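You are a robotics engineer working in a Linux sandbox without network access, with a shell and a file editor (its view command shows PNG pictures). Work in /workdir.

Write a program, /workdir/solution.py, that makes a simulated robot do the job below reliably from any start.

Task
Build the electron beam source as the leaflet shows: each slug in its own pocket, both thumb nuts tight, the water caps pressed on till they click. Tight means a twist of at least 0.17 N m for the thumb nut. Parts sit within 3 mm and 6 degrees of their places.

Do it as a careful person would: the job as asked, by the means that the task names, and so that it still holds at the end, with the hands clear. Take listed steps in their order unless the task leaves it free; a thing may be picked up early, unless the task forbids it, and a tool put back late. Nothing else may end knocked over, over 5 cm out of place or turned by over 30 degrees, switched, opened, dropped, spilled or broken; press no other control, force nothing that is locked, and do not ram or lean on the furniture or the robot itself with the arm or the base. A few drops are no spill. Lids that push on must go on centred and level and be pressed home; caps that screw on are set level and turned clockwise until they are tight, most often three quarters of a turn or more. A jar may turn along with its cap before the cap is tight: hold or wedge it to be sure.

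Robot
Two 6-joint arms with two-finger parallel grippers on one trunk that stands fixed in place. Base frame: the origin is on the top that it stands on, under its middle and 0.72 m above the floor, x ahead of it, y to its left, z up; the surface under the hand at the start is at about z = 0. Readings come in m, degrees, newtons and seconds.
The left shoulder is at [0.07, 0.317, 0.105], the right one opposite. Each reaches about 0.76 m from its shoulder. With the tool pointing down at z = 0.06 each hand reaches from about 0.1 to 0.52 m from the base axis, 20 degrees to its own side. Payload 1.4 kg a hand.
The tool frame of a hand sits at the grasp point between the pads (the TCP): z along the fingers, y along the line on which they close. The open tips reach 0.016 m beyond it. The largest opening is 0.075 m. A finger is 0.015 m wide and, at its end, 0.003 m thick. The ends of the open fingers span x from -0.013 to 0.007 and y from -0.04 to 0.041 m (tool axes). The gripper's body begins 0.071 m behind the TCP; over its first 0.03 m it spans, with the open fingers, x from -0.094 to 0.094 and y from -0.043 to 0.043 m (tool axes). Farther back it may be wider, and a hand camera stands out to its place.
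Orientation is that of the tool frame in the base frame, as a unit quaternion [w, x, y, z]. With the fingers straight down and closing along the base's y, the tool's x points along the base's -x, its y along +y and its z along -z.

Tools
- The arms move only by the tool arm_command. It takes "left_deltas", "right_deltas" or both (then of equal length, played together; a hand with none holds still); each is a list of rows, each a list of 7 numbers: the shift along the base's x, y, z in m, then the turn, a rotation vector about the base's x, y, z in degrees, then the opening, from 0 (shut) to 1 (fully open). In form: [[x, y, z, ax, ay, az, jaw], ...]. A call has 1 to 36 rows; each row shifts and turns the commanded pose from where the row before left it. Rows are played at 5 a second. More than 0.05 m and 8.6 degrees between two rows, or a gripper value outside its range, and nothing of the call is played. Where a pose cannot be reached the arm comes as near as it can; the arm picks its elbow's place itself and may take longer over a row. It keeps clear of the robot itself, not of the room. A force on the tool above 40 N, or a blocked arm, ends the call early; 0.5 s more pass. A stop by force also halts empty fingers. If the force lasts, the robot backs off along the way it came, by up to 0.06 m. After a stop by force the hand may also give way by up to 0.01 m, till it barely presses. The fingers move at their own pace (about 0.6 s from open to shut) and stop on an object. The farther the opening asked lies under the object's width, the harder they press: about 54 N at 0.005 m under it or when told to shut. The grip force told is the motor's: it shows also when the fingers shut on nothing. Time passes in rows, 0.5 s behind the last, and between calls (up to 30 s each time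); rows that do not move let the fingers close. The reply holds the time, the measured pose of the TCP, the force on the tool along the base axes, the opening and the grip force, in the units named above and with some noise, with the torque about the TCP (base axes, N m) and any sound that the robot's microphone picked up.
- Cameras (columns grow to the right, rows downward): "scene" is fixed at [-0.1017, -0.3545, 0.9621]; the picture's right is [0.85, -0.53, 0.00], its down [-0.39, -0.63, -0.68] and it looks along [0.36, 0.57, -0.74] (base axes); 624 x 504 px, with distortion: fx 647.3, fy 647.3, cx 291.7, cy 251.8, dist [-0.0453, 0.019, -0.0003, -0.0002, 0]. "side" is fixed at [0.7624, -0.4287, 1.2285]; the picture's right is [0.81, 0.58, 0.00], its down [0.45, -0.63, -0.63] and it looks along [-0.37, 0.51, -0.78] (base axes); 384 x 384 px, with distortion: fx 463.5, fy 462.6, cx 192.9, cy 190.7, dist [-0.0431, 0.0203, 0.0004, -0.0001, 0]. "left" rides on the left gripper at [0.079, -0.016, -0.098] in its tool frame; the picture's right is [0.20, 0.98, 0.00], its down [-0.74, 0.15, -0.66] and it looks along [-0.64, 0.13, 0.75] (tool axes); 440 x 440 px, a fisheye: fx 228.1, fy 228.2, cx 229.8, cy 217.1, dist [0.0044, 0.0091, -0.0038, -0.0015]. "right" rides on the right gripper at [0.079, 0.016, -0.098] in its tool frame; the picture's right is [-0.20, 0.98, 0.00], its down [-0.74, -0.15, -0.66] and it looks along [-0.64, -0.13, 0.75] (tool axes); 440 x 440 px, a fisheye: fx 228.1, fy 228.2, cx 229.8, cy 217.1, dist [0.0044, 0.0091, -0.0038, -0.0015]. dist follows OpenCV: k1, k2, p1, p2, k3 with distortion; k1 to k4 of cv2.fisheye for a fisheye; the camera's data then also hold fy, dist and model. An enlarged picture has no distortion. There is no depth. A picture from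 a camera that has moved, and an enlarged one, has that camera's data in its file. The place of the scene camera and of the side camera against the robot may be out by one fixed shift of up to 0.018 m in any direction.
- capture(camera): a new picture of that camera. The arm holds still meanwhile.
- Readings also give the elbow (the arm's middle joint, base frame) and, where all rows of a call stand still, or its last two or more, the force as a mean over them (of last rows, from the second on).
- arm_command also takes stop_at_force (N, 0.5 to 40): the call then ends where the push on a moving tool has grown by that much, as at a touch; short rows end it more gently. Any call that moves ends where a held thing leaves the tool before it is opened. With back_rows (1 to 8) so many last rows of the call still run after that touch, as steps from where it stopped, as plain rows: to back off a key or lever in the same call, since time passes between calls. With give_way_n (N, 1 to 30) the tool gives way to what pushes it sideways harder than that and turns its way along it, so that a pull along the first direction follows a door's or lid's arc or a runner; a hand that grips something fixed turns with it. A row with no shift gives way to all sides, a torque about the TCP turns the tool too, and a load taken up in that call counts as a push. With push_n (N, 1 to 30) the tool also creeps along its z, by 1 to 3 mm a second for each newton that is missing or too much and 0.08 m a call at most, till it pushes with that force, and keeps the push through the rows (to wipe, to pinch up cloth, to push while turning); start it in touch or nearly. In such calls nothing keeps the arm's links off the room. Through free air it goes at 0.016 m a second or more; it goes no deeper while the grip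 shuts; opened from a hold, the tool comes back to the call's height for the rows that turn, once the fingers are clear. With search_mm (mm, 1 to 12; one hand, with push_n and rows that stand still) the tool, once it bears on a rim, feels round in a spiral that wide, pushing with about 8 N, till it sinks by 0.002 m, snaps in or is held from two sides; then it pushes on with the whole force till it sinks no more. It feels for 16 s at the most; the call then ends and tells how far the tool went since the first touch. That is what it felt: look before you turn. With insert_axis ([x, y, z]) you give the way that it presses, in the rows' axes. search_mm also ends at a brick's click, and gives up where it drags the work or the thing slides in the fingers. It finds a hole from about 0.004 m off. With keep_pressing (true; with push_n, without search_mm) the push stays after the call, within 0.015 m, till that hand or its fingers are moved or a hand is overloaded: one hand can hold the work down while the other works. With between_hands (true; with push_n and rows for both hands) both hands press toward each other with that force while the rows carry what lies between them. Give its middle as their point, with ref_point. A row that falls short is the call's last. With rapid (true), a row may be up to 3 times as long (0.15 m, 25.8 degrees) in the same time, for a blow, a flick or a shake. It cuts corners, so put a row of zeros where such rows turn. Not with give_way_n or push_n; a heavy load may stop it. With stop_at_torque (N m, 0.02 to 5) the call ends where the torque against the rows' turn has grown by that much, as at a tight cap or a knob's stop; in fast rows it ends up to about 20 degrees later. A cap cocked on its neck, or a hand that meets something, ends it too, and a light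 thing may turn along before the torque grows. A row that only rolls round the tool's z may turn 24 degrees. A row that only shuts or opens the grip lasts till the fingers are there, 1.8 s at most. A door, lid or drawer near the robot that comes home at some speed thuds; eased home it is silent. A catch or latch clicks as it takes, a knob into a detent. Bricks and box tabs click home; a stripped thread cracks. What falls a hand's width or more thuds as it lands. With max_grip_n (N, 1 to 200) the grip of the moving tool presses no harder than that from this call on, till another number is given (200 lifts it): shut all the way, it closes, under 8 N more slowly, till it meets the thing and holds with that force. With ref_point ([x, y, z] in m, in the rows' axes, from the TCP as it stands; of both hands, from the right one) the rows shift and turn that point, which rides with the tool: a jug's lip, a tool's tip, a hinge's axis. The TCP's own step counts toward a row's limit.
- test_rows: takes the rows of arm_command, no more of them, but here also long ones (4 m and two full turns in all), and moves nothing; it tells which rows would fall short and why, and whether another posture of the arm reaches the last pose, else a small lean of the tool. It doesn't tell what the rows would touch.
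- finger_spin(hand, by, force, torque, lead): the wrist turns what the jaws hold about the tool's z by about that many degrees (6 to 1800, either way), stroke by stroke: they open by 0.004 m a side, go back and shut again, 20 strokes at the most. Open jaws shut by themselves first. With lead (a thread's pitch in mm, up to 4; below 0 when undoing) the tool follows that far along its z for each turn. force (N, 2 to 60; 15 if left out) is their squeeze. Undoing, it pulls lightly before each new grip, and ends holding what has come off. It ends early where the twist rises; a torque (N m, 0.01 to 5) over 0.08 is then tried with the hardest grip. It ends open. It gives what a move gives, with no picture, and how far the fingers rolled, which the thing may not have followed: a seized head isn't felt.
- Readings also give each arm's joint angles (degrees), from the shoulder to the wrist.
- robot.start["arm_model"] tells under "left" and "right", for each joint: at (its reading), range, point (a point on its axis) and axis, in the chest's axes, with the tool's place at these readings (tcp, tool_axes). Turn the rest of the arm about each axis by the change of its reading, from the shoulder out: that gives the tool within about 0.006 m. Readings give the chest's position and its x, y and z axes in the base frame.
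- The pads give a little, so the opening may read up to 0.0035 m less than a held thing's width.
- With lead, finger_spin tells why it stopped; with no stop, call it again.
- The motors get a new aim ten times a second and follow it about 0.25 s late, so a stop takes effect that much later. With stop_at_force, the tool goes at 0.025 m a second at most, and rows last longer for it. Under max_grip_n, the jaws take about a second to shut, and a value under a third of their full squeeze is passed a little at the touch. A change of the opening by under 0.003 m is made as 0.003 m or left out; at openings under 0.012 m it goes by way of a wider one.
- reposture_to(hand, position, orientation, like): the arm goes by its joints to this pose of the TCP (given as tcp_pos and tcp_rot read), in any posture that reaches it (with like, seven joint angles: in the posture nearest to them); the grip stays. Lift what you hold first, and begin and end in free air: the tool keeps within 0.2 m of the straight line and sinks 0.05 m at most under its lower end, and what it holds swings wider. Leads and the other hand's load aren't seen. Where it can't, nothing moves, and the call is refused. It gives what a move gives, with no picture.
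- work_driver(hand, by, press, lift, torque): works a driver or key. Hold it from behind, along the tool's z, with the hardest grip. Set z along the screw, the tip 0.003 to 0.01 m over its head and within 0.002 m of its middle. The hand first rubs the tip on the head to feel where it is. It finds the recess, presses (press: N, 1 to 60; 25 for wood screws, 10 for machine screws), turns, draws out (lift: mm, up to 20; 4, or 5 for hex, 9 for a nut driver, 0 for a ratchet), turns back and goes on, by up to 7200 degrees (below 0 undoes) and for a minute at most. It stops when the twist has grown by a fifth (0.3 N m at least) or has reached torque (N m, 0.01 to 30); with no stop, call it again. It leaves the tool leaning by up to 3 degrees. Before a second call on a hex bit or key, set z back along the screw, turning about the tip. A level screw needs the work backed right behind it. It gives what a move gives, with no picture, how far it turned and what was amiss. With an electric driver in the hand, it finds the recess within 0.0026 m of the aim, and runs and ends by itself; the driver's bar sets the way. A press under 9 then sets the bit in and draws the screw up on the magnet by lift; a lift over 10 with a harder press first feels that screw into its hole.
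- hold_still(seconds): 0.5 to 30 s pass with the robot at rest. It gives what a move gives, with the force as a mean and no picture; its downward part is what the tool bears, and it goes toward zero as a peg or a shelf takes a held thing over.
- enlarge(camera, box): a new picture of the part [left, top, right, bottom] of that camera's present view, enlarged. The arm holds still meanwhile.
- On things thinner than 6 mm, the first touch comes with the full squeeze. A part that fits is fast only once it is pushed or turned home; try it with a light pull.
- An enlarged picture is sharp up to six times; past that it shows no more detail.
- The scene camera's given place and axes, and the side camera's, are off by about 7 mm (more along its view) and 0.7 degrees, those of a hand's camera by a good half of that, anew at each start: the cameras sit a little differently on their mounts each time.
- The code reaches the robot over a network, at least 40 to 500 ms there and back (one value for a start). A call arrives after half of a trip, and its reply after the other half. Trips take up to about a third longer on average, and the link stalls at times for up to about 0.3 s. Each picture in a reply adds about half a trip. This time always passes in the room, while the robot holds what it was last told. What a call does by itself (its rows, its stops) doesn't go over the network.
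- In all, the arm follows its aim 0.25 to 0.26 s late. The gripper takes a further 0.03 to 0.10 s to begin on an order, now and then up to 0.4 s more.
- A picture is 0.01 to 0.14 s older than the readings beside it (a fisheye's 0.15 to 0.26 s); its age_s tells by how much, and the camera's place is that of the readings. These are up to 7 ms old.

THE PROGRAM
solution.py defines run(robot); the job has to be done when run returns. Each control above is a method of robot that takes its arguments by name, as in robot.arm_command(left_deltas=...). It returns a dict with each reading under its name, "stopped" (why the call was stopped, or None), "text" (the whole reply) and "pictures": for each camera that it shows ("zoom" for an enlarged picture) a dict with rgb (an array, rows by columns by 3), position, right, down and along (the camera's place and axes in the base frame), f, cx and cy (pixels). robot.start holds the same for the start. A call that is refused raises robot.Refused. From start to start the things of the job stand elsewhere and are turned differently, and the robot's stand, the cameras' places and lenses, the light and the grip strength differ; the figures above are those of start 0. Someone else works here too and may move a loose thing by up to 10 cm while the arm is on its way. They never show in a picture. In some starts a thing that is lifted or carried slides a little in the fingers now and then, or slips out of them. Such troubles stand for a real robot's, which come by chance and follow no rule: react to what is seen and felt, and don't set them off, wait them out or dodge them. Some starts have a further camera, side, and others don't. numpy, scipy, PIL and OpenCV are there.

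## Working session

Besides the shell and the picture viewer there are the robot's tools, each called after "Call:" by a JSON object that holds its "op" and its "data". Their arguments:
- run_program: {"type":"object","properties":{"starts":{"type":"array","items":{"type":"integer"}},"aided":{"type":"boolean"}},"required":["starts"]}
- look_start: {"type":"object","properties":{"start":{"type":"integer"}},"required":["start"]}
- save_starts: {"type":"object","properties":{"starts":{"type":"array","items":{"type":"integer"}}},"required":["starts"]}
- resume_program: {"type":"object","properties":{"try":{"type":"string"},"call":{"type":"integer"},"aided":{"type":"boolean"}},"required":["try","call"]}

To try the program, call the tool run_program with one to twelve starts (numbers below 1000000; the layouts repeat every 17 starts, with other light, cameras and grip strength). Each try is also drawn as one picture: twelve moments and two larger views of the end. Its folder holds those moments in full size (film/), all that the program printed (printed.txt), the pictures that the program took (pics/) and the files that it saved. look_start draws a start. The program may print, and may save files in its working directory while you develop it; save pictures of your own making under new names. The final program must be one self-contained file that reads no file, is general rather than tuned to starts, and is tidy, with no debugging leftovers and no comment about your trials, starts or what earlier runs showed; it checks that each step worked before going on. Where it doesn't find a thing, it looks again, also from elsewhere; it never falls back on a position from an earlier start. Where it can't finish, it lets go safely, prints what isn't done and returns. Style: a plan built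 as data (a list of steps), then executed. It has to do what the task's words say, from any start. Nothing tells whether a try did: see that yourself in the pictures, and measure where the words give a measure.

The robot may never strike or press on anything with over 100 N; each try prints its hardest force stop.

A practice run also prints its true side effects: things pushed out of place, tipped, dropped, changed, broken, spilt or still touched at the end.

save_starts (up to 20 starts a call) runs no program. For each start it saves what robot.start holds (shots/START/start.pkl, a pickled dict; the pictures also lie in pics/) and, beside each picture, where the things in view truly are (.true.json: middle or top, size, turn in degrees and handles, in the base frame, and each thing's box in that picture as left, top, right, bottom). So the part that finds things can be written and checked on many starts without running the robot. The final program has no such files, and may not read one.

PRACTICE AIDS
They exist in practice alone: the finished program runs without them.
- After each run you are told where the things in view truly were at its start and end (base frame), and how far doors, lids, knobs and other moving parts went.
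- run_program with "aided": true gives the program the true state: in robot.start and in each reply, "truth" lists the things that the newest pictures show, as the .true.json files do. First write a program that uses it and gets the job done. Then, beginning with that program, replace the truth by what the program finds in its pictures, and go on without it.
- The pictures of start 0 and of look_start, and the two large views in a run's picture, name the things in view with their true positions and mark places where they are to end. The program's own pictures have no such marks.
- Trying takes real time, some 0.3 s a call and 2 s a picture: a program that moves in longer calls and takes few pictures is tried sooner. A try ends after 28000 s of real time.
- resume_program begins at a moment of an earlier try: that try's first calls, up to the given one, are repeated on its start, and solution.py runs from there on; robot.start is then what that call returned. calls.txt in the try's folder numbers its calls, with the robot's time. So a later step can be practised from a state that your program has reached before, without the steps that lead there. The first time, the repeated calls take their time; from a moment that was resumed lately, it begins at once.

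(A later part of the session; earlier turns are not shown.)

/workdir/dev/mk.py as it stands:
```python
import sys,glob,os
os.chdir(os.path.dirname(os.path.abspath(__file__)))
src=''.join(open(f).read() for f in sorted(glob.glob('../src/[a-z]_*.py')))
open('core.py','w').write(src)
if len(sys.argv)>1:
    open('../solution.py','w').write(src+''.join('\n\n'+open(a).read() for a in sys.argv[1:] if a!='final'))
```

View /workdir/runs/050_start165/film.png

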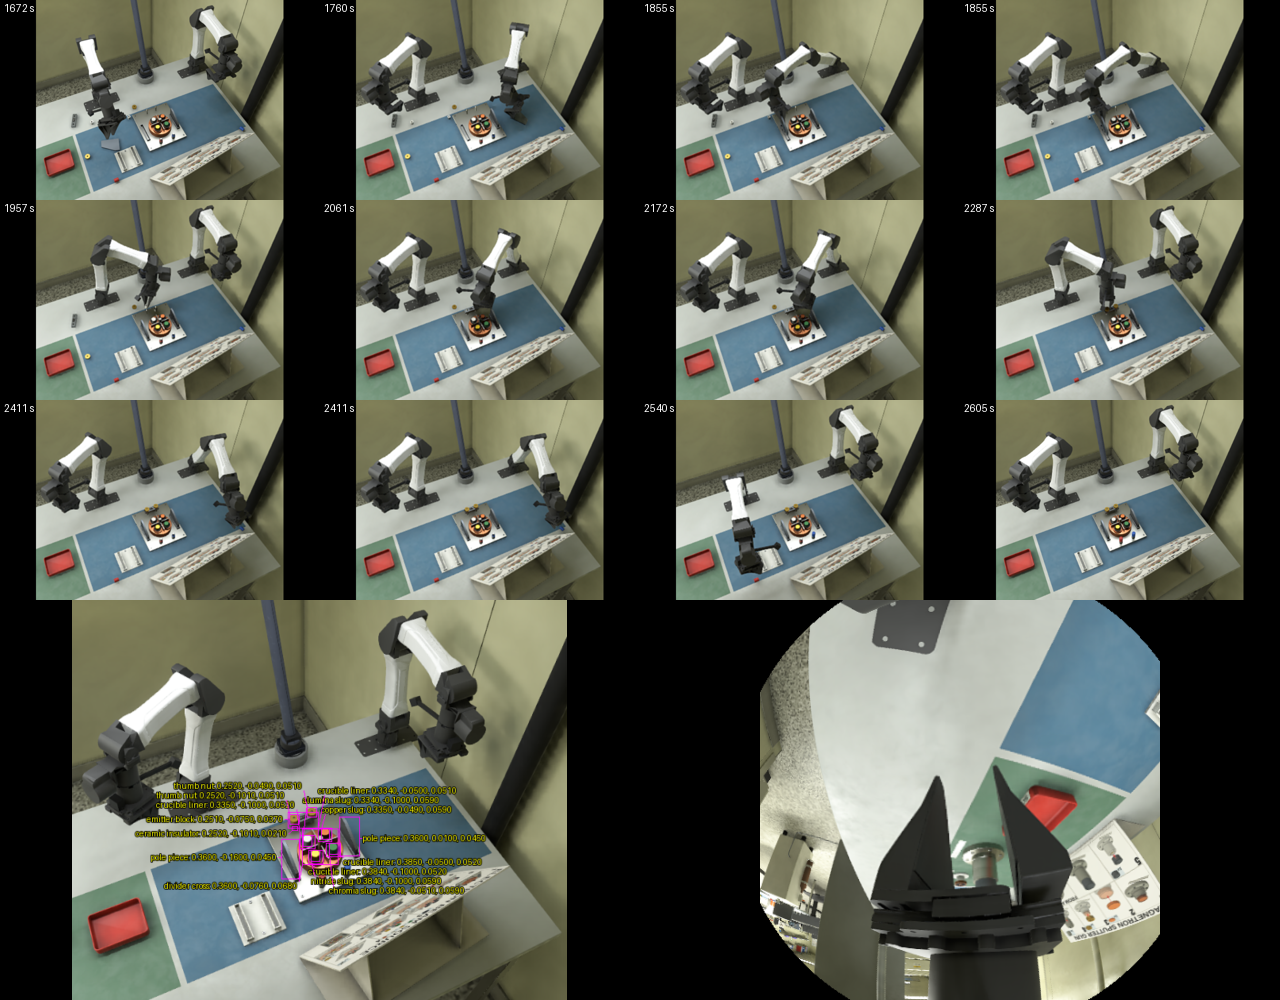

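```bash
cd /workdir/dev; python mk.py final; python unused.py; wc -l ../solution.py; grep -c -i -E "debug|open\(|imwrite|pickle|truth" ../solution.py; cp ../solution.py final_051.py; cat ends.py
```

```text
local unused release ['cell']
local unused edges ['eye']
local unused edges ['eye']
137 2085
[]
2085 ../solution.py
0
import sys,glob,cv2,numpy as np,re
ims=[]
for d in sorted(glob.glob(f'/workdir/runs/{sys.argv[1]}_start*'),key=lambda s:int(s.split('start')[1])):
    z=sorted(glob.glob(d+'/pics/*_zoom.png'),key=lambda s:int(re.findall(r'(\d+)_zoom',s)[0]))
    im=cv2.resize(cv2.imread(z[int(sys.argv[2]) if len(sys.argv)>2 else -2]),(400,400),interpolation=cv2.INTER_AREA)
    cv2.putText(im,d.split('start')[1],(5,25),0,0.8,(0,255,255),2); ims.append(im)
while len(ims)%4: ims.append(ims[0]*0)
cv2.imwrite('/workdir/pics/a.png',np.vstack([np.hstack(ims[i:i+4]) for i in range(0,len(ims),4)]))
```

Call:
{"op": "run_program", "data": {"starts": [172,173,174,175,176,177,178,179,180,181,182,183]}}

```text
start 172: the program ran to its end; ended at 1346 s after 862 calls; force stops 0; side effects: none; picture: runs/051_start172/film.png
truly, at the start (base frame, m): crucible liner middle [0.278, 0.155, 0.009], turned -179.0 degrees; copper slug middle [0.218, 0.085, 0.012], turned -168.0 degrees; crucible liner middle [0.435, 0.247, 0.009], turned -79.0 degrees; alumina slug middle [0.546, 0.275, 0.012], turned -146.0 degrees; crucible liner middle [0.499, -0.083, 0.009], turned -119.0 degrees; nitride slug middle [0.326, 0.28, 0.012], turned -132.0 degrees; crucible liner middle [0.204, 0.246, 0.009], turned -173.0 degrees; chromia slug middle [0.548, 0.21, 0.012], turned -132.0 degrees; divider cross middle [0.392, 0.104, 0.026], turned 137.0 degrees; pole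 piece middle [0.455, -0.255, 0.038], turned -90.0 degrees; pole piece middle [0.455, -0.325, 0.038], turned 90.0 degrees; ceramic insulator middle [0.543, -0.032, 0.009], turned -19.0 degrees; ceramic insulator middle [0.18, -0.023, 0.009], turned 37.0 degrees; emitter block middle [0.171, -0.223, 0.007], turned 96.0 degrees; thumb nut middle [0.227, -0.505, 0.007], turned -106.0 degrees; thumb nut middle [0.318, -0.455, 0.007], turned 51.0 degrees
truly, at the end (base frame, m): crucible liner middle [0.385, -0.1, 0.052], turned 149.0 degrees; copper slug middle [0.335, -0.05, 0.059], turned -163.0 degrees; crucible liner middle [0.384, -0.049, 0.052], turned -109.0 degrees; alumina slug middle [0.334, -0.099, 0.059], turned 157.0 degrees; crucible liner middle [0.335, -0.099, 0.052], turned -120.0 degrees; nitride slug middle [0.384, -0.1, 0.059], turned 124.0 degrees; crucible liner middle [0.336, -0.05, 0.052], turned 25.0 degrees; chromia slug middle [0.384, -0.049, 0.059], turned -165.0 degrees; divider cross middle [0.36, -0.076, 0.068], turned 90.0 degrees; pole piece middle [0.36, 0.01, 0.045], turned -90.0 degrees; pole piece middle [0.36, -0.16, 0.045], turned -90.0 degrees; ceramic insulator middle [0.252, -0.101, 0.021], turned -135.0 degrees; ceramic insulator middle [0.252, -0.049, 0.021], turned 68.0 degrees; emitter block middle [0.252, -0.075, 0.037], turned 90.0 degrees; thumb nut middle [0.252, -0.101, 0.051], turned 7.0 degrees; thumb nut middle [0.252, -0.049, 0.051], turned 122.0 degrees
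Done: place the liner at x 40, y 25 mm on the plate
Done: place the liner at x 40, y -25 mm on the plate
Done: place the liner at x -10, y -25 mm on the plate
Trouble: the liner is not where it was
Done: place the liner at x -10, y 25 mm on the plate
Done: place the green slug at x 40, y 25 mm on the plate
Done: place the yellow slug at x 40, y -25 mm on the plate
Done: place the white slug at x -10, y -25 mm on the plate
Done: place the orange slug at x -10, y 25 mm on the plate
Done: place the cross at x 15, y 0 mm on the plate
Done: place the pole piece at x 15, y 85 mm on the plate
Done: place the pole piece at x 15, y -85 mm on the plate
Done: place the insulator at x -93, y 26 mm on the plate
Done: place the insulator at x -93, y -26 mm on the plate
Done: place the emitter at x -93, y 0 mm on the plate
Done: place the nut at x -93, y 26 mm on the plate
Done: tighten the nut at x -93, y 26 mm on the plate
Done: place the nut at x -93, y -26 mm on the plate
Done: tighten the nut at x -93, y -26 mm on the plate
Done: press on the blue cap at x 100, y 35 mm on the plate
Done: press on the red cap at x 100, y -35 mm on the plate

start 173: the program ran to its end; ended at 1365 s after 893 calls; force stops 0; side effects: none; picture: runs/051_start173/film.png
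truly, at the start (base frame, m): crucible liner middle [0.325, 0.111, 0.009], turned -2.0 degrees; copper slug middle [0.332, 0.258, 0.012], turned 68.0 degrees; crucible liner middle [0.169, 0.184, 0.009], turned 61.0 degrees; alumina slug middle [0.546, 0.176, 0.012], turned 9.0 degrees; crucible liner middle [0.154, 0.0, 0.009], turned -148.0 degrees; nitride slug middle [0.618, 0.186, 0.012], turned -17.0 degrees; crucible liner middle [0.437, 0.262, 0.009], turned -120.0 degrees; chromia slug middle [0.249, 0.073, 0.012], turned -127.0 degrees; divider cross middle [0.445, 0.135, 0.026], turned -82.0 degrees; pole piece middle [0.455, -0.255, 0.038], turned -90.0 degrees; pole piece middle [0.455, -0.325, 0.038], turned 90.0 degrees; ceramic insulator middle [0.413, -0.2, 0.009], turned -101.0 degrees; ceramic insulator middle [0.466, 0.045, 0.009], turned -126.0 degrees; emitter block middle [0.241, -0.339, 0.007], turned 116.0 degrees; thumb nut middle [0.267, -0.474, 0.007], turned 168.0 degrees; thumb nut middle [0.338, -0.325, 0.007], turned -40.0 degrees
truly, at the end (base frame, m): crucible liner middle [0.385, -0.1, 0.052], turned -32.0 degrees; copper slug middle [0.335, -0.05, 0.059], turned 26.0 degrees; crucible liner middle [0.334, -0.05, 0.052], turned -65.0 degrees; alumina slug middle [0.334, -0.1, 0.059], turned -30.0 degrees; crucible liner middle [0.386, -0.05, 0.051], turned 89.0 degrees; nitride slug middle [0.385, -0.1, 0.059], turned -146.0 degrees; crucible liner middle [0.335, -0.101, 0.052], turned -175.0 degrees; chromia slug middle [0.385, -0.05, 0.059], turned -157.0 degrees; divider cross middle [0.361, -0.076, 0.068], turned -90.0 degrees; pole piece middle [0.36, 0.01, 0.045], turned -90.0 degrees; pole piece middle [0.36, -0.16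, 0.045], turned -90.0 degrees; ceramic insulator middle [0.252, -0.049, 0.021], turned 30.0 degrees; ceramic insulator middle [0.252, -0.101, 0.021], turned -106.0 degrees; emitter block middle [0.252, -0.075, 0.037], turned -90.0 degrees; thumb nut middle [0.252, -0.049, 0.051], turned -94.0 degrees; thumb nut middle [0.252, -0.101, 0.051], turned 25.0 degrees
Done: place the liner at x 40, y 25 mm on the plate
Done: place the liner at x 40, y -25 mm on the plate
Done: place the liner at x -10, y -25 mm on the plate
Done: place the liner at x -10, y 25 mm on the plate
Done: place the green slug at x 40, y 25 mm on the plate
Trouble: the yellow slug does not show well from over it
Done: place the yellow slug at x 40, y -25 mm on the plate
Done: place the white slug at x -10, y -25 mm on the plate
Done: place the orange slug at x -10, y 25 mm on the plate
Done: place the cross at x 15, y 0 mm on the plate
Done: place the pole piece at x 15, y 85 mm on the plate
Done: place the pole piece at x 15, y -85 mm on the plate
Done: place the insulator at x -93, y 26 mm on the plate
Done: place the insulator at x -93, y -26 mm on the plate
Done: place the emitter at x -93, y 0 mm on the plate
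Done: place the nut at x -93, y 26 mm on the plate
Done: tighten the nut at x -93, y 26 mm on the plate
Done: place the nut at x -93, y -26 mm on the plate
Done: tighten the nut at x -93, y -26 mm on the plate
Trouble: the blue cap is not where it was
Trouble: the blue cap does not show well from over it
Trouble: the blue cap does not show well from over it
Done: press on the blue cap at x 100, y 35 mm on the plate
Done: press on the red cap at x 100, y -35 mm on the plate

start 174: the program ran to its end; ended at 1304 s after 942 calls; force stops 0; side effects: none; picture: runs/051_start174/film.png
truly, at the start (base frame, m): crucible liner middle [0.201, 0.467, 0.009], turned -22.0 degrees; copper slug middle [0.233, 0.528, 0.012], turned -2.0 degrees; crucible liner middle [0.255, 0.395, 0.009], turned 132.0 degrees; alumina slug middle [0.512, 0.626, 0.012], turned -23.0 degrees; crucible liner middle [0.482, 0.245, 0.009], turned -45.0 degrees; nitride slug middle [0.184, 0.257, 0.012], turned 107.0 degrees; crucible liner middle [0.118, 0.539, 0.009], turned 147.0 degrees; chromia slug middle [0.392, 0.633, 0.012], turned -115.0 degrees; divider cross middle [0.378, 0.495, 0.026], turned -120.0 degrees; pole piece middle [0.455, 0.045, 0.038], turned -90.0 degrees; pole piece middle [0.455, -0.025, 0.038], turned 90.0 degrees; ceramic insulator middle [0.172, 0.202, 0.009], turned -177.0 degrees; ceramic insulator middle [0.246, 0.104, 0.009], turned -41.0 degrees; emitter block middle [0.241, -0.051, 0.007], turned 0.0 degrees; thumb nut middle [0.305, -0.122, 0.007], turned 69.0 degrees; thumb nut middle [0.16, 0.098, 0.007], turned -168.0 degrees
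truly, at the end (base frame, m): crucible liner middle [0.384, 0.2, 0.052], turned -78.0 degrees; copper slug middle [0.334, 0.25, 0.059], turned -62.0 degrees; crucible liner middle [0.335, 0.2, 0.051], turned 85.0 degrees; alumina slug middle [0.335, 0.201, 0.059], turned -69.0 degrees; crucible liner middle [0.335, 0.25, 0.052], turned -60.0 degrees; nitride slug middle [0.384, 0.201, 0.059], turned 63.0 degrees; crucible liner middle [0.384, 0.251, 0.052], turned 59.0 degrees; chromia slug middle [0.385, 0.25, 0.059], turned -170.0 degrees; divider cross middle [0.359, 0.224, 0.068], turned 180.0 degrees; pole piece middle [0.36, 0.31, 0.045], turned -90.0 degrees; pole piece middle [0.36, 0.14, 0.045], turned -90.0 degrees; ceramic insulator middle [0.252, 0.199, 0.021], turned 103.0 degrees; ceramic insulator middle [0.252, 0.251, 0.021], turned -68.0 degrees; emitter block middle [0.251, 0.226, 0.037], turned -90.0 degrees; thumb nut middle [0.252, 0.199, 0.051], turned -143.0 degrees; thumb nut middle [0.252, 0.251, 0.051], turned -109.0 degrees
Done: place the liner at x 40, y 25 mm on the plate
Done: place the liner at x 40, y -25 mm on the plate
Done: place the liner at x -10, y -25 mm on the plate
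Done: place the liner at x -10, y 25 mm on the plate
Done: place the green slug at x 40, y 25 mm on the plate
Done: place the yellow slug at x 40, y -25 mm on the plate
Done: place the white slug at x -10, y -25 mm on the plate
Done: place the orange slug at x -10, y 25 mm on the plate
Done: place the cross at x 15, y 0 mm on the plate
Done: place the pole piece at x 15, y 85 mm on the plate
Done: place the pole piece at x 15, y -85 mm on the plate
Done: place the insulator at x -93, y 26 mm on the plate
Done: place the insulator at x -93, y -26 mm on the plate
Done: place the emitter at x -93, y 0 mm on the plate
Done: place the nut at x -93, y 26 mm on the plate
Done: tighten the nut at x -93, y 26 mm on the plate
Done: place the nut at x -93, y -26 mm on the plate
Done: tighten the nut at x -93, y -26 mm on the plate
Done: press on the blue cap at x 100, y 35 mm on the plate
Done: press on the red cap at x 100, y -35 mm on the plate

start 175: the program ran to its end; ended at 1196 s after 840 calls; force stops 0; side effects: none; picture: runs/051_start175/film.png
truly, at the start (base frame, m): crucible liner middle [0.195, 0.189, 0.009], turned 102.0 degrees; copper slug middle [0.195, 0.032, 0.012], turned -55.0 degrees; crucible liner middle [0.385, 0.33, 0.009], turned -67.0 degrees; alumina slug middle [0.517, 0.168, 0.012], turned -144.0 degrees; crucible liner middle [0.27, 0.141, 0.009], turned 177.0 degrees; nitride slug middle [0.419, 0.267, 0.012], turned -65.0 degrees; crucible liner middle [0.134, 0.194, 0.009], turned 73.0 degrees; chromia slug middle [0.508, 0.331, 0.012], turned 66.0 degrees; divider cross middle [0.418, 0.172, 0.026], turned -169.0 degrees; pole piece middle [0.455, -0.205, 0.038], turned -90.0 degrees; pole piece middle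 [0.455, -0.275, 0.038], turned 90.0 degrees; ceramic insulator middle [0.271, -0.381, 0.009], turned -60.0 degrees; ceramic insulator middle [0.412, -0.149, 0.009], turned 12.0 degrees; emitter block middle [0.396, -0.393, 0.007], turned 94.0 degrees; thumb nut middle [0.266, -0.302, 0.007], turned -36.0 degrees; thumb nut middle [0.196, -0.291, 0.007], turned 99.0 degrees
truly, at the end (base frame, m): crucible liner middle [0.335, -0.05, 0.051], turned -30.0 degrees; copper slug middle [0.333, -0.001, 0.059], turned -168.0 degrees; crucible liner middle [0.385, -0.051, 0.051], turned -111.0 degrees; alumina slug middle [0.335, -0.048, 0.059], turned 169.0 degrees; crucible liner middle [0.384, 0.001, 0.052], turned 175.0 degrees; nitride slug middle [0.384, -0.05, 0.058], turned -104.0 degrees; crucible liner middle [0.334, 0.0, 0.052], turned 131.0 degrees; chromia slug middle [0.386, -0.001, 0.059], turned 19.0 degrees; divider cross middle [0.359, -0.024, 0.068], turned -179.0 degrees; pole piece middle [0.36, 0.06, 0.045], turned -90.0 degrees; pole piece middle [0.36, -0.11, 0.045], turned -90.0 degrees; ceramic insulator middle [0.252, 0.001, 0.021], turned 61.0 degrees; ceramic insulator middle [0.252, -0.051, 0.021], turned 170.0 degrees; emitter block middle [0.252, -0.024, 0.037], turned -91.0 degrees; thumb nut middle [0.252, -0.051, 0.051], turned -139.0 degrees; water cap middle [0.445, 0.01, 0.051], turned 118.0 degrees
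Done: place the liner at x 40, y 25 mm on the plate
Done: place the liner at x 40, y -25 mm on the plate
Done: place the liner at x -10, y -25 mm on the plate
Done: place the liner at x -10, y 25 mm on the plate
Done: place the green slug at x 40, y 25 mm on the plate
Done: place the yellow slug at x 40, y -25 mm on the plate
Done: place the white slug at x -10, y -25 mm on the plate
Done: place the orange slug at x -10, y 25 mm on the plate
Done: place the cross at x 15, y 0 mm on the plate
Done: place the pole piece at x 15, y 85 mm on the plate
Done: place the pole piece at x 15, y -85 mm on the plate
Done: place the insulator at x -93, y 26 mm on the plate
Done: place the insulator at x -93, y -26 mm on the plate
Done: place the emitter at x -93, y 0 mm on the plate
Done: place the nut at x -93, y 26 mm on the plate
Done: tighten the nut at x -93, y 26 mm on the plate
Done: place the nut at x -93, y -26 mm on the plate
Done: tighten the nut at x -93, y -26 mm on the plate
Done: press on the blue cap at x 100, y 35 mm on the plate
Done: press on the red cap at x 100, y -35 mm on the plate

start 176: the program ran to its end; ended at 1375 s after 920 calls; force stops 0; side effects: none; picture: runs/051_start176/film.png
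truly, at the start (base frame, m): crucible liner middle [0.064, 0.094, 0.009], turned 28.0 degrees; copper slug middle [0.351, 0.115, 0.012], turned 36.0 degrees; crucible liner middle [0.195, 0.257, 0.009], turned 2.0 degrees; alumina slug middle [0.22, 0.351, 0.012], turned 81.0 degrees; crucible liner middle [0.457, 0.016, 0.009], turned 98.0 degrees; nitride slug middle [0.347, 0.182, 0.012], turned 131.0 degrees; crucible liner middle [0.265, 0.102, 0.009], turned -74.0 degrees; chromia slug middle [0.284, 0.207, 0.012], turned -51.0 degrees; divider cross middle [0.475, 0.275, 0.026], turned 135.0 degrees; pole piece middle [0.405, -0.205, 0.038], turned -90.0 degrees; pole piece middle [0.405, -0.275, 0.038], turned 90.0 degrees; ceramic insulator middle [0.203, 0.126, 0.009], turned 90.0 degrees; ceramic insulator middle [0.502, -0.275, 0.009], turned 133.0 degrees; emitter block middle [0.257, -0.375, 0.007], turned -102.0 degrees; thumb nut middle [0.393, -0.351, 0.007], turned 142.0 degrees; thumb nut middle [0.14, -0.233, 0.007], turned 132.0 degrees
truly, at the end (base frame, m): crucible liner middle [0.335, -0.05, 0.051], turned -68.0 degrees; copper slug middle [0.284, 0.0, 0.059], turned 92.0 degrees; crucible liner middle [0.285, 0.001, 0.051], turned -91.0 degrees; alumina slug middle [0.285, -0.05, 0.059], turned 106.0 degrees; crucible liner middle [0.285, -0.05, 0.052], turned 71.0 degrees; nitride slug middle [0.334, -0.049, 0.059], turned 98.0 degrees; crucible liner middle [0.334, 0.001, 0.051], turned 21.0 degrees; chromia slug middle [0.335, 0.0, 0.059], turned 29.0 degrees; divider cross middle [0.309, -0.024, 0.068], turned 90.0 degrees; pole piece middle [0.31, 0.06, 0.045], turned -90.0 degrees; pole piece middle [0.31, -0.11, 0.045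], turned -90.0 degrees; ceramic insulator middle [0.202, 0.001, 0.021], turned 103.0 degrees; ceramic insulator middle [0.201, -0.051, 0.021], turned -51.0 degrees; emitter block middle [0.201, -0.025, 0.037], turned 90.0 degrees; thumb nut middle [0.202, 0.001, 0.051], turned -115.0 degrees; thumb nut middle [0.202, -0.051, 0.051], turned -160.0 degrees
Done: place the liner at x 40, y 25 mm on the plate
Done: place the liner at x 40, y -25 mm on the plate
Done: place the liner at x -10, y -25 mm on the plate
Done: place the liner at x -10, y 25 mm on the plate
Done: place the green slug at x 40, y 25 mm on the plate
Done: place the yellow slug at x 40, y -25 mm on the plate
Done: place the white slug at x -10, y -25 mm on the plate
Done: place the orange slug at x -10, y 25 mm on the plate
Done: place the cross at x 15, y 0 mm on the plate
Trouble: the right arm did not get there: stopped in row 6 (right hand): the held thing left the tool; the commanded pose is now the measured one
Done: place the pole piece at x 15, y 85 mm on the plate
Done: place the pole piece at x 15, y -85 mm on the plate
Done: place the insulator at x -93, y 26 mm on the plate
Done: place the insulator at x -93, y -26 mm on the plate
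Done: place the emitter at x -93, y 0 mm on the plate
Done: place the nut at x -93, y 26 mm on the plate
Done: tighten the nut at x -93, y 26 mm on the plate
Done: place the nut at x -93, y -26 mm on the plate
Done: tighten the nut at x -93, y -26 mm on the plate
Trouble: the blue cap does not click
Done: press on the blue cap at x 100, y 35 mm on the plate
Trouble: the right arm did not get there: stopped in row 18 (right hand): the held thing left the tool; the commanded pose is now the measured one
Done: press on the red cap at x 100, y -35 mm on the plate

start 177: the program ran to its end; ended at 1272 s after 914 calls; force stops 0; side effects: none; picture: runs/051_start177/film.png
truly, at the start (base frame, m): crucible liner middle [0.116, 0.466, 0.009], turned -106.0 degrees; copper slug middle [0.271, 0.474, 0.012], turned 9.0 degrees; crucible liner middle [0.233, 0.415, 0.009], turned 22.0 degrees; alumina slug middle [0.516, 0.55, 0.012], turned -108.0 degrees; crucible liner middle [0.524, 0.291, 0.009], turned 78.0 degrees; nitride slug middle [0.185, 0.51, 0.012], turned -36.0 degrees; crucible liner middle [0.416, 0.614, 0.009], turned -154.0 degrees; chromia slug middle [0.313, 0.599, 0.012], turned -165.0 degrees; divider cross middle [0.359, 0.508, 0.026], turned -173.0 degrees; pole piece middle [0.455, 0.045, 0.038], turned -90.0 degrees; pole piece middle [0.455, -0.025, 0.038], turned 90.0 degrees; ceramic insulator middle [0.191, 0.271, 0.009], turned -119.0 degrees; ceramic insulator middle [0.516, -0.077, 0.009], turned 160.0 degrees; emitter block middle [0.507, 0.122, 0.007], turned -165.0 degrees; thumb nut middle [0.109, -0.02, 0.007], turned -161.0 degrees; thumb nut middle [0.296, 0.084, 0.007], turned 156.0 degrees
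truly, at the end (base frame, m): crucible liner middle [0.384, 0.2, 0.052], turned 154.0 degrees; copper slug middle [0.334, 0.25, 0.059], turned -44.0 degrees; crucible liner middle [0.384, 0.25, 0.051], turned -21.0 degrees; alumina slug middle [0.335, 0.2, 0.059], turned -155.0 degrees; crucible liner middle [0.335, 0.2, 0.052], turned 57.0 degrees; nitride slug middle [0.385, 0.2, 0.059], turned -77.0 degrees; crucible liner middle [0.334, 0.25, 0.052], turned -32.0 degrees; chromia slug middle [0.385, 0.25, 0.059], turned -142.0 degrees; divider cross middle [0.359, 0.225, 0.068], turned 90.0 degrees; pole piece middle [0.36, 0.31, 0.045], turned -90.0 degrees; pole piece middle [0.36, 0.14, 0.045], turned -90.0 degrees; ceramic insulator middle [0.252, 0.251, 0.021], turned 112.0 degrees; ceramic insulator middle [0.252, 0.199, 0.021], turned -150.0 degrees; emitter block middle [0.251, 0.225, 0.037], turned 90.0 degrees; thumb nut middle [0.252, 0.199, 0.051], turned -101.0 degrees; thumb nut middle [0.252, 0.251, 0.051], turned -173.0 degrees
Done: place the liner at x 40, y 25 mm on the plate
Done: place the liner at x 40, y -25 mm on the plate
Done: place the liner at x -10, y -25 mm on the plate
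Done: place the liner at x -10, y 25 mm on the plate
Done: place the green slug at x 40, y 25 mm on the plate
Done: place the yellow slug at x 40, y -25 mm on the plate
Done: place the white slug at x -10, y -25 mm on the plate
Done: place the orange slug at x -10, y 25 mm on the plate
Trouble: the cross is not where it was
Done: place the cross at x 15, y 0 mm on the plate
Done: place the pole piece at x 15, y 85 mm on the plate
Done: place the pole piece at x 15, y -85 mm on the plate
Done: place the insulator at x -93, y 26 mm on the plate
Done: place the insulator at x -93, y -26 mm on the plate
Done: place the emitter at x -93, y 0 mm on the plate
Done: place the nut at x -93, y 26 mm on the plate
Done: tighten the nut at x -93, y 26 mm on the plate
Done: place the nut at x -93, y -26 mm on the plate
Done: tighten the nut at x -93, y -26 mm on the plate
Done: press on the blue cap at x 100, y 35 mm on the plate
Done: press on the red cap at x 100, y -35 mm on the plate

start 178: the program ran to its end; ended at 1398 s after 918 calls; force stops 0; side effects: none; picture: runs/051_start178/film.png
truly, at the start (base frame, m): crucible liner middle [0.143, -0.069, 0.009], turned 73.0 degrees; copper slug middle [0.282, 0.099, 0.012], turned 163.0 degrees; crucible liner middle [0.113, 0.165, 0.009], turned -39.0 degrees; alumina slug middle [0.279, 0.29, 0.012], turned 169.0 degrees; crucible liner middle [0.522, 0.057, 0.009], turned 61.0 degrees; nitride slug middle [0.214, -0.059, 0.012], turned 101.0 degrees; crucible liner middle [0.27, 0.047, 0.009], turned 101.0 degrees; chromia slug middle [0.386, 0.107, 0.012], turned -92.0 degrees; divider cross middle [0.487, 0.185, 0.026], turned -19.0 degrees; pole piece middle [0.455, -0.255, 0.038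], turned -90.0 degrees; pole piece middle [0.455, -0.325, 0.038], turned 90.0 degrees; ceramic insulator middle [0.182, -0.209, 0.009], turned 77.0 degrees; ceramic insulator middle [0.539, -0.139, 0.009], turned -11.0 degrees; emitter block middle [0.316, -0.424, 0.007], turned -178.0 degrees; thumb nut middle [0.546, -0.434, 0.007], turned -166.0 degrees; thumb nut middle [0.199, -0.5, 0.007], turned 64.0 degrees
truly, at the end (base frame, m): crucible liner middle [0.334, -0.101, 0.052], turned 2.0 degrees; copper slug middle [0.335, -0.05, 0.059], turned 45.0 degrees; crucible liner middle [0.336, -0.05, 0.052], turned -143.0 degrees; alumina slug middle [0.334, -0.099, 0.059], turned 9.0 degrees; crucible liner middle [0.385, -0.099, 0.052], turned 37.0 degrees; nitride slug middle [0.385, -0.101, 0.059], turned 12.0 degrees; crucible liner middle [0.385, -0.051, 0.052], turned 59.0 degrees; chromia slug middle [0.385, -0.049, 0.059], turned 65.0 degrees; divider cross middle [0.36, -0.076, 0.068], turned -90.0 degrees; pole piece middle [0.36, 0.01, 0.045], turned -90.0 degrees; pole piece middle [0.36, -0.16, 0.045], turned -90.0 degrees; ceramic insulator middle [0.252, -0.049, 0.021], turned 174.0 degrees; ceramic insulator middle [0.252, -0.101, 0.021], turned 16.0 degrees; emitter block middle [0.252, -0.076, 0.037], turned -90.0 degrees; thumb nut middle [0.252, -0.101, 0.051], turned -43.0 degrees; thumb nut middle [0.252, -0.049, 0.051], turned 161.0 degrees
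Trouble: the liner is not where it was
Done: place the liner at x 40, y 25 mm on the plate
Done: place the liner at x 40, y -25 mm on the plate
Done: place the liner at x -10, y -25 mm on the plate
Done: place the liner at x -10, y 25 mm on the plate
Done: place the green slug at x 40, y 25 mm on the plate
Done: place the yellow slug at x 40, y -25 mm on the plate
Done: place the white slug at x -10, y -25 mm on the plate
Done: place the orange slug at x -10, y 25 mm on the plate
Done: place the cross at x 15, y 0 mm on the plate
Done: place the pole piece at x 15, y 85 mm on the plate
Done: place the pole piece at x 15, y -85 mm on the plate
Done: place the insulator at x -93, y 26 mm on the plate
Done: place the insulator at x -93, y -26 mm on the plate
Done: place the emitter at x -93, y 0 mm on the plate
Done: place the nut at x -93, y 26 mm on the plate
Done: tighten the nut at x -93, y 26 mm on the plate
Trouble: the nut has been moved
Trouble: the hand cannot reach there
Done: place the nut at x -93, y -26 mm on the plate
Done: tighten the nut at x -93, y -26 mm on the plate
Done: press on the blue cap at x 100, y 35 mm on the plate
Done: press on the red cap at x 100, y -35 mm on the plate

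start 179: the program ran to its end; ended at 1412 s after 950 calls; force stops 0; side effects: none; picture: runs/051_start179/film.png
truly, at the start (base frame, m): crucible liner middle [0.179, 0.521, 0.009], turned 42.0 degrees; copper slug middle [0.154, 0.409, 0.012], turned -37.0 degrees; crucible liner middle [0.247, 0.352, 0.009], turned -43.0 degrees; alumina slug middle [0.38, 0.544, 0.012], turned 82.0 degrees; crucible liner middle [0.295, 0.608, 0.009], turned 22.0 degrees; nitride slug middle [0.55, 0.425, 0.012], turned -90.0 degrees; crucible liner middle [0.187, 0.196, 0.009], turned 48.0 degrees; chromia slug middle [0.444, 0.555, 0.012], turned -149.0 degrees; divider cross middle [0.387, 0.38, 0.026], turned -38.0 degrees; pole piece middle [0.455, 0.045, 0.038], turned -90.0 degrees; pole piece middle [0.455, -0.025, 0.038], turned 90.0 degrees; ceramic insulator middle [0.405, -0.1, 0.009], turned 39.0 degrees; ceramic insulator middle [0.285, 0.039, 0.009], turned 66.0 degrees; emitter block middle [0.06, -0.115, 0.007], turned -54.0 degrees; thumb nut middle [0.359, -0.092, 0.007], turned -55.0 degrees; thumb nut middle [0.406, 0.103, 0.007], turned 9.0 degrees
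truly, at the end (base frame, m): crucible liner middle [0.384, 0.25, 0.052], turned -38.0 degrees; copper slug middle [0.334, 0.249, 0.059], turned -140.0 degrees; crucible liner middle [0.334, 0.2, 0.052], turned -120.0 degrees; alumina slug middle [0.334, 0.2, 0.059], turned -52.0 degrees; crucible liner middle [0.384, 0.2, 0.052], turned 11.0 degrees; nitride slug middle [0.384, 0.2, 0.06], turned -128.0 degrees; crucible liner middle [0.335, 0.25, 0.051], turned 45.0 degrees; chromia slug middle [0.383, 0.25, 0.059], turned 166.0 degrees; divider cross middle [0.359, 0.225, 0.068], turned 0.0 degrees; pole piece middle [0.36, 0.31, 0.045], turned -90.0 degrees; pole piece middle [0.36, 0.14, 0.045], turned -90.0 degrees; ceramic insulator middle [0.252, 0.199, 0.021], turned 67.0 degrees; ceramic insulator middle [0.252, 0.251, 0.021], turned 30.0 degrees; emitter block middle [0.251, 0.225, 0.037], turned -90.0 degrees; thumb nut middle [0.252, 0.199, 0.051], turned -139.0 degrees; thumb nut middle [0.252, 0.251, 0.051], turned 73.0 degrees
Done: place the liner at x 40, y 25 mm on the plate
Done: place the liner at x 40, y -25 mm on the plate
Done: place the liner at x -10, y -25 mm on the plate
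Done: place the liner at x -10, y 25 mm on the plate
Done: place the green slug at x 40, y 25 mm on the plate
Done: place the yellow slug at x 40, y -25 mm on the plate
Done: place the white slug at x -10, y -25 mm on the plate
Done: place the orange slug at x -10, y 25 mm on the plate
Done: place the cross at x 15, y 0 mm on the plate
Done: place the pole piece at x 15, y 85 mm on the plate
Done: place the pole piece at x 15, y -85 mm on the plate
Done: place the insulator at x -93, y 26 mm on the plate
Done: place the insulator at x -93, y -26 mm on the plate
Done: place the emitter at x -93, y 0 mm on the plate
Done: place the nut at x -93, y 26 mm on the plate
Done: tighten the nut at x -93, y 26 mm on the plate
Done: place the nut at x -93, y -26 mm on the plate
Done: tighten the nut at x -93, y -26 mm on the plate
Done: press on the blue cap at x 100, y 35 mm on the plate
Done: press on the red cap at x 100, y -35 mm on the plate

start 180: the program ran to its end; ended at 1504 s after 916 calls; force stops 0; side effects: none; picture: runs/051_start180/film.png
truly, at the start (base frame, m): crucible liner middle [0.41, 0.571, 0.009], turned -121.0 degrees; copper slug middle [0.103, 0.505, 0.012], turned 53.0 degrees; crucible liner middle [0.265, 0.577, 0.009], turned 93.0 degrees; alumina slug middle [0.26, 0.456, 0.012], turned -168.0 degrees; crucible liner middle [0.428, 0.3, 0.009], turned 170.0 degrees; nitride slug middle [0.159, 0.188, 0.012], turned -135.0 degrees; crucible liner middle [0.187, 0.406, 0.009], turned -89.0 degrees; chromia slug middle [0.303, 0.418, 0.012], turned -106.0 degrees; divider cross middle [0.425, 0.422, 0.026], turned 34.0 degrees; pole piece middle [0.405, -0.005, 0.038], turned -90.0 degrees; pole piece middle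 [0.405, -0.075, 0.038], turned 90.0 degrees; ceramic insulator middle [0.172, 0.354, 0.009], turned -107.0 degrees; ceramic insulator middle [0.423, 0.159, 0.009], turned -60.0 degrees; emitter block middle [0.215, 0.03, 0.007], turned 124.0 degrees; thumb nut middle [0.445, 0.066, 0.007], turned 100.0 degrees; thumb nut middle [0.08, 0.125, 0.007], turned 72.0 degrees
truly, at the end (base frame, m): crucible liner middle [0.285, 0.201, 0.052], turned -79.0 degrees; copper slug middle [0.284, 0.2, 0.059], turned -44.0 degrees; crucible liner middle [0.336, 0.15, 0.052], turned 88.0 degrees; alumina slug middle [0.284, 0.15, 0.059], turned 117.0 degrees; crucible liner middle [0.334, 0.2, 0.052], turned 138.0 degrees; nitride slug middle [0.335, 0.151, 0.059], turned -62.0 degrees; crucible liner middle [0.285, 0.151, 0.051], turned 180.0 degrees; chromia slug middle [0.333, 0.2, 0.059], turned -147.0 degrees; divider cross middle [0.31, 0.176, 0.068], turned 0.0 degrees; pole piece middle [0.31, 0.26, 0.045], turned -90.0 degrees; pole piece middle [0.31, 0.09, 0.045], turned -90.0 degrees; ceramic insulator middle [0.202, 0.149, 0.021], turned 93.0 degrees; ceramic insulator middle [0.202, 0.201, 0.021], turned -153.0 degrees; emitter block middle [0.203, 0.175, 0.037], turned 90.0 degrees; thumb nut middle [0.202, 0.149, 0.051], turned 101.0 degrees; thumb nut middle [0.202, 0.201, 0.051], turned 122.0 degrees
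Done: place the liner at x 40, y 25 mm on the plate
Done: place the liner at x 40, y -25 mm on the plate
Done: place the liner at x -10, y -25 mm on the plate
Done: place the liner at x -10, y 25 mm on the plate
Done: place the green slug at x 40, y 25 mm on the plate
Done: place the yellow slug at x 40, y -25 mm on the plate
Done: place the white slug at x -10, y -25 mm on the plate
Done: place the orange slug at x -10, y 25 mm on the plate
Done: place the cross at x 15, y 0 mm on the plate
Done: place the pole piece at x 15, y 85 mm on the plate
Done: place the pole piece at x 15, y -85 mm on the plate
Done: place the insulator at x -93, y 26 mm on the plate
Done: place the insulator at x -93, y -26 mm on the plate
Done: place the emitter at x -93, y 0 mm on the plate
Done: place the nut at x -93, y 26 mm on the plate
Done: tighten the nut at x -93, y 26 mm on the plate
Done: place the nut at x -93, y -26 mm on the plate
Done: tighten the nut at x -93, y -26 mm on the plate
Done: press on the blue cap at x 100, y 35 mm on the plate
Done: press on the red cap at x 100, y -35 mm on the plate

start 181: the program ran to its end; ended at 1416 s after 940 calls; force stops 0; side effects: none; picture: runs/051_start181/film.png
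truly, at the start (base frame, m): crucible liner middle [0.284, 0.281, 0.009], turned -154.0 degrees; copper slug middle [0.382, 0.052, 0.012], turned -124.0 degrees; crucible liner middle [0.268, 0.207, 0.009], turned -80.0 degrees; alumina slug middle [0.087, -0.053, 0.012], turned 33.0 degrees; crucible liner middle [0.259, 0.061, 0.009], turned 66.0 degrees; nitride slug middle [-0.025, 0.266, 0.012], turned -168.0 degrees; crucible liner middle [0.105, 0.009, 0.009], turned -178.0 degrees; chromia slug middle [0.389, 0.282, 0.012], turned -170.0 degrees; divider cross middle [0.368, 0.162, 0.026], turned 101.0 degrees; pole piece middle [0.355, -0.255, 0.038], turned -90.0 degrees; pole piece middle [0.355, -0.325, 0.038], turned 90.0 degrees; ceramic insulator middle [0.118, -0.4, 0.009], turned -134.0 degrees; ceramic insulator middle [0.411, -0.097, 0.009], turned 85.0 degrees; emitter block middle [0.053, -0.15, 0.007], turned -104.0 degrees; thumb nut middle [0.312, -0.392, 0.007], turned 47.0 degrees; thumb nut middle [0.182, -0.192, 0.007], turned -174.0 degrees
truly, at the end (base frame, m): crucible liner middle [0.236, -0.05, 0.052], turned 54.0 degrees; copper slug middle [0.236, -0.051, 0.06], turned -151.0 degrees; crucible liner middle [0.234, -0.1, 0.052], turned -124.0 degrees; alumina slug middle [0.235, -0.101, 0.059], turned 5.0 degrees; crucible liner middle [0.285, -0.051, 0.052], turned 157.0 degrees; nitride slug middle [0.285, -0.101, 0.059], turned 7.0 degrees; crucible liner middle [0.284, -0.1, 0.051], turned 135.0 degrees; chromia slug middle [0.285, -0.05, 0.059], turned 134.0 degrees; divider cross middle [0.26, -0.075, 0.068], turned 90.0 degrees; pole piece middle [0.26, 0.01, 0.045], turned -90.0 degrees; pole piece middle [0.26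, -0.16, 0.045], turned -90.0 degrees; ceramic insulator middle [0.152, -0.101, 0.021], turned -3.0 degrees; ceramic insulator middle [0.152, -0.049, 0.021], turned -134.0 degrees; emitter block middle [0.152, -0.076, 0.037], turned -90.0 degrees; thumb nut middle [0.152, -0.049, 0.051], turned 118.0 degrees; thumb nut middle [0.152, -0.101, 0.051], turned -29.0 degrees
Done: place the liner at x 40, y 25 mm on the plate
Done: place the liner at x 40, y -25 mm on the plate
Done: place the liner at x -10, y -25 mm on the plate
Done: place the liner at x -10, y 25 mm on the plate
Done: place the green slug at x 40, y 25 mm on the plate
Trouble: the yellow slug does not show well from over it
Done: place the yellow slug at x 40, y -25 mm on the plate
Done: place the white slug at x -10, y -25 mm on the plate
Done: place the orange slug at x -10, y 25 mm on the plate
Done: place the cross at x 15, y 0 mm on the plate
Done: place the pole piece at x 15, y 85 mm on the plate
Done: place the pole piece at x 15, y -85 mm on the plate
Done: place the insulator at x -93, y 26 mm on the plate
Trouble: the right arm did not get there: row 4 (row 4: the arm would meet the robot's body; short by 0.004 m and 0.0 degrees)
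Done: place the insulator at x -93, y -26 mm on the plate
Done: place the emitter at x -93, y 0 mm on the plate
Done: place the nut at x -93, y 26 mm on the plate
Done: tighten the nut at x -93, y 26 mm on the plate
Done: place the nut at x -93, y -26 mm on the plate
Done: tighten the nut at x -93, y -26 mm on the plate
Done: press on the blue cap at x 100, y 35 mm on the plate
Done: press on the red cap at x 100, y -35 mm on the plate

start 182: the program ran to its end; ended at 1389 s after 946 calls; force stops 0; side effects: none; picture: runs/051_start182/film.png
truly, at the start (base frame, m): crucible liner middle [0.142, 0.105, 0.009], turned -169.0 degrees; copper slug middle [0.535, 0.235, 0.012], turned 72.0 degrees; crucible liner middle [0.261, 0.122, 0.009], turned -126.0 degrees; alumina slug middle [0.282, 0.24, 0.012], turned 97.0 degrees; crucible liner middle [0.163, -0.031, 0.009], turned 2.0 degrees; nitride slug middle [0.224, 0.331, 0.012], turned 80.0 degrees; crucible liner middle [0.228, 0.227, 0.009], turned -21.0 degrees; chromia slug middle [0.236, 0.041, 0.012], turned -103.0 degrees; divider cross middle [0.421, 0.159, 0.026], turned -86.0 degrees; pole piece middle [0.455, -0.255, 0.038], turned -90.0 degrees; pole piece middle [0.455, -0.325, 0.038], turned 90.0 degrees; ceramic insulator middle [0.232, -0.2, 0.009], turned 58.0 degrees; ceramic insulator middle [0.181, -0.393, 0.009], turned -7.0 degrees; emitter block middle [0.127, -0.477, 0.007], turned 159.0 degrees; thumb nut middle [0.178, -0.147, 0.007], turned 178.0 degrees; thumb nut middle [0.363, -0.47, 0.007], turned -121.0 degrees
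truly, at the end (base frame, m): crucible liner middle [0.385, -0.101, 0.052], turned 173.0 degrees; copper slug middle [0.335, -0.05, 0.059], turned 30.0 degrees; crucible liner middle [0.334, -0.1, 0.052], turned -152.0 degrees; alumina slug middle [0.335, -0.1, 0.059], turned 152.0 degrees; crucible liner middle [0.385, -0.05, 0.052], turned -141.0 degrees; nitride slug middle [0.385, -0.101, 0.059], turned -28.0 degrees; crucible liner middle [0.335, -0.051, 0.052], turned 177.0 degrees; chromia slug middle [0.384, -0.051, 0.059], turned -138.0 degrees; divider cross middle [0.359, -0.075, 0.068], turned -90.0 degrees; pole piece middle [0.36, 0.01, 0.045], turned -90.0 degrees; pole piece middle [0.36, -0.16, 0.045], turned -90.0 degrees; ceramic insulator middle [0.252, -0.049, 0.021], turned 69.0 degrees; ceramic insulator middle [0.252, -0.101, 0.021], turned 179.0 degrees; emitter block middle [0.252, -0.075, 0.037], turned -90.0 degrees; thumb nut middle [0.252, -0.101, 0.051], turned 177.0 degrees; thumb nut middle [0.252, -0.049, 0.051], turned -45.0 degrees
Done: place the liner at x 40, y 25 mm on the plate
Done: place the liner at x 40, y -25 mm on the plate
Done: place the liner at x -10, y -25 mm on the plate
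Done: place the liner at x -10, y 25 mm on the plate
Done: place the green slug at x 40, y 25 mm on the plate
Done: place the yellow slug at x 40, y -25 mm on the plate
Done: place the white slug at x -10, y -25 mm on the plate
Trouble: the left arm did not get there: stopped in row 5 (left hand): the held thing left the tool; the commanded pose is now the measured one
Done: place the orange slug at x -10, y 25 mm on the plate
Trouble: the left arm did not get there: stopped in row 6 (left hand): the held thing left the tool; the commanded pose is now the measured one
Done: place the cross at x 15, y 0 mm on the plate
Done: place the pole piece at x 15, y 85 mm on the plate
Trouble: the right arm did not get there: stopped in row 6 (right hand): the held thing left the tool; the commanded pose is now the measured one
Done: place the pole piece at x 15, y -85 mm on the plate
Done: place the insulator at x -93, y 26 mm on the plate
Done: place the insulator at x -93, y -26 mm on the plate
Done: place the emitter at x -93, y 0 mm on the plate
Done: place the nut at x -93, y 26 mm on the plate
Done: tighten the nut at x -93, y 26 mm on the plate
Done: place the nut at x -93, y -26 mm on the plate
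Done: tighten the nut at x -93, y -26 mm on the plate
Done: press on the blue cap at x 100, y 35 mm on the plate
Trouble: the red cap does not click
Done: press on the red cap at x 100, y -35 mm on the plate

start 183: the program ran to its end; ended at 1446 s after 930 calls; force stops 0; side effects: none; picture: runs/051_start183/film.png
truly, at the start (base frame, m): crucible liner middle [0.132, -0.22, 0.009], turned -68.0 degrees; copper slug middle [0.141, 0.222, 0.012], turned 171.0 degrees; crucible liner middle [0.306, 0.291, 0.009], turned -124.0 degrees; alumina slug middle [0.124, 0.07, 0.012], turned -77.0 degrees; crucible liner middle [0.258, 0.083, 0.009], turned -154.0 degrees; nitride slug middle [0.094, 0.146, 0.012], turned 88.0 degrees; crucible liner middle [0.46, 0.207, 0.009], turned 161.0 degrees; chromia slug middle [0.237, 0.217, 0.012], turned 20.0 degrees; divider cross middle [0.405, 0.075, 0.026], turned -119.0 degrees; pole piece middle [0.405, -0.255, 0.038], turned -90.0 degrees; pole piece middle [0.405, -0.325, 0.038], turned 90.0 degrees; ceramic insulator middle [0.506, -0.373, 0.009], turned -39.0 degrees; ceramic insulator middle [0.333, -0.244, 0.009], turned -175.0 degrees; emitter block middle [0.29, -0.403, 0.007], turned 163.0 degrees; thumb nut middle [0.228, -0.217, 0.007], turned 100.0 degrees; thumb nut middle [0.441, -0.19, 0.007], turned -134.0 degrees
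truly, at the end (base frame, m): crucible liner middle [0.284, -0.05, 0.051], turned -67.0 degrees; copper slug middle [0.284, -0.05, 0.059], turned -161.0 degrees; crucible liner middle [0.284, -0.1, 0.052], turned -95.0 degrees; alumina slug middle [0.284, -0.1, 0.059], turned -89.0 degrees; crucible liner middle [0.335, -0.051, 0.052], turned 93.0 degrees; nitride slug middle [0.334, -0.101, 0.058], turned 38.0 degrees; crucible liner middle [0.335, -0.101, 0.051], turned 112.0 degrees; chromia slug middle [0.335, -0.051, 0.059], turned -117.0 degrees; divider cross middle [0.31, -0.076, 0.068], turned 180.0 degrees; pole piece middle [0.31, 0.01, 0.045], turned -90.0 degrees; pole piece middle [0.31, -0.16, 0.045], turned -90.0 degrees; ceramic insulator middle [0.202, -0.101, 0.021], turned 78.0 degrees; ceramic insulator middle [0.202, -0.049, 0.021], turned -65.0 degrees; emitter block middle [0.202, -0.075, 0.037], turned -91.0 degrees; thumb nut middle [0.202, -0.101, 0.051], turned -149.0 degrees; thumb nut middle [0.202, -0.049, 0.051], turned -9.0 degrees
Trouble: the liner is not where it was
Done: place the liner at x 40, y 25 mm on the plate
Done: place the liner at x 40, y -25 mm on the plate
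Done: place the liner at x -10, y -25 mm on the plate
Done: place the liner at x -10, y 25 mm on the plate
Done: place the green slug at x 40, y 25 mm on the plate
Done: place the yellow slug at x 40, y -25 mm on the plate
Done: place the white slug at x -10, y -25 mm on the plate
Done: place the orange slug at x -10, y 25 mm on the plate
Done: place the cross at x 15, y 0 mm on the plate
Done: place the pole piece at x 15, y 85 mm on the plate
Done: place the pole piece at x 15, y -85 mm on the plate
Done: place the insulator at x -93, y 26 mm on the plate
Done: place the insulator at x -93, y -26 mm on the plate
Done: place the emitter at x -93, y 0 mm on the plate
Done: place the nut at x -93, y 26 mm on the plate
Done: tighten the nut at x -93, y 26 mm on the plate
Done: place the nut at x -93, y -26 mm on the plate
Done: tighten the nut at x -93, y -26 mm on the plate
Done: press on the blue cap at x 100, y 35 mm on the plate
Done: press on the red cap at x 100, y -35 mm on the plate
```

```bash
cd /workdir/dev; python ends.py 051; cp ../pics/a.png ../pics/ends051.png; cmp ../solution.py final_051.py && echo same
```

```text
same
```

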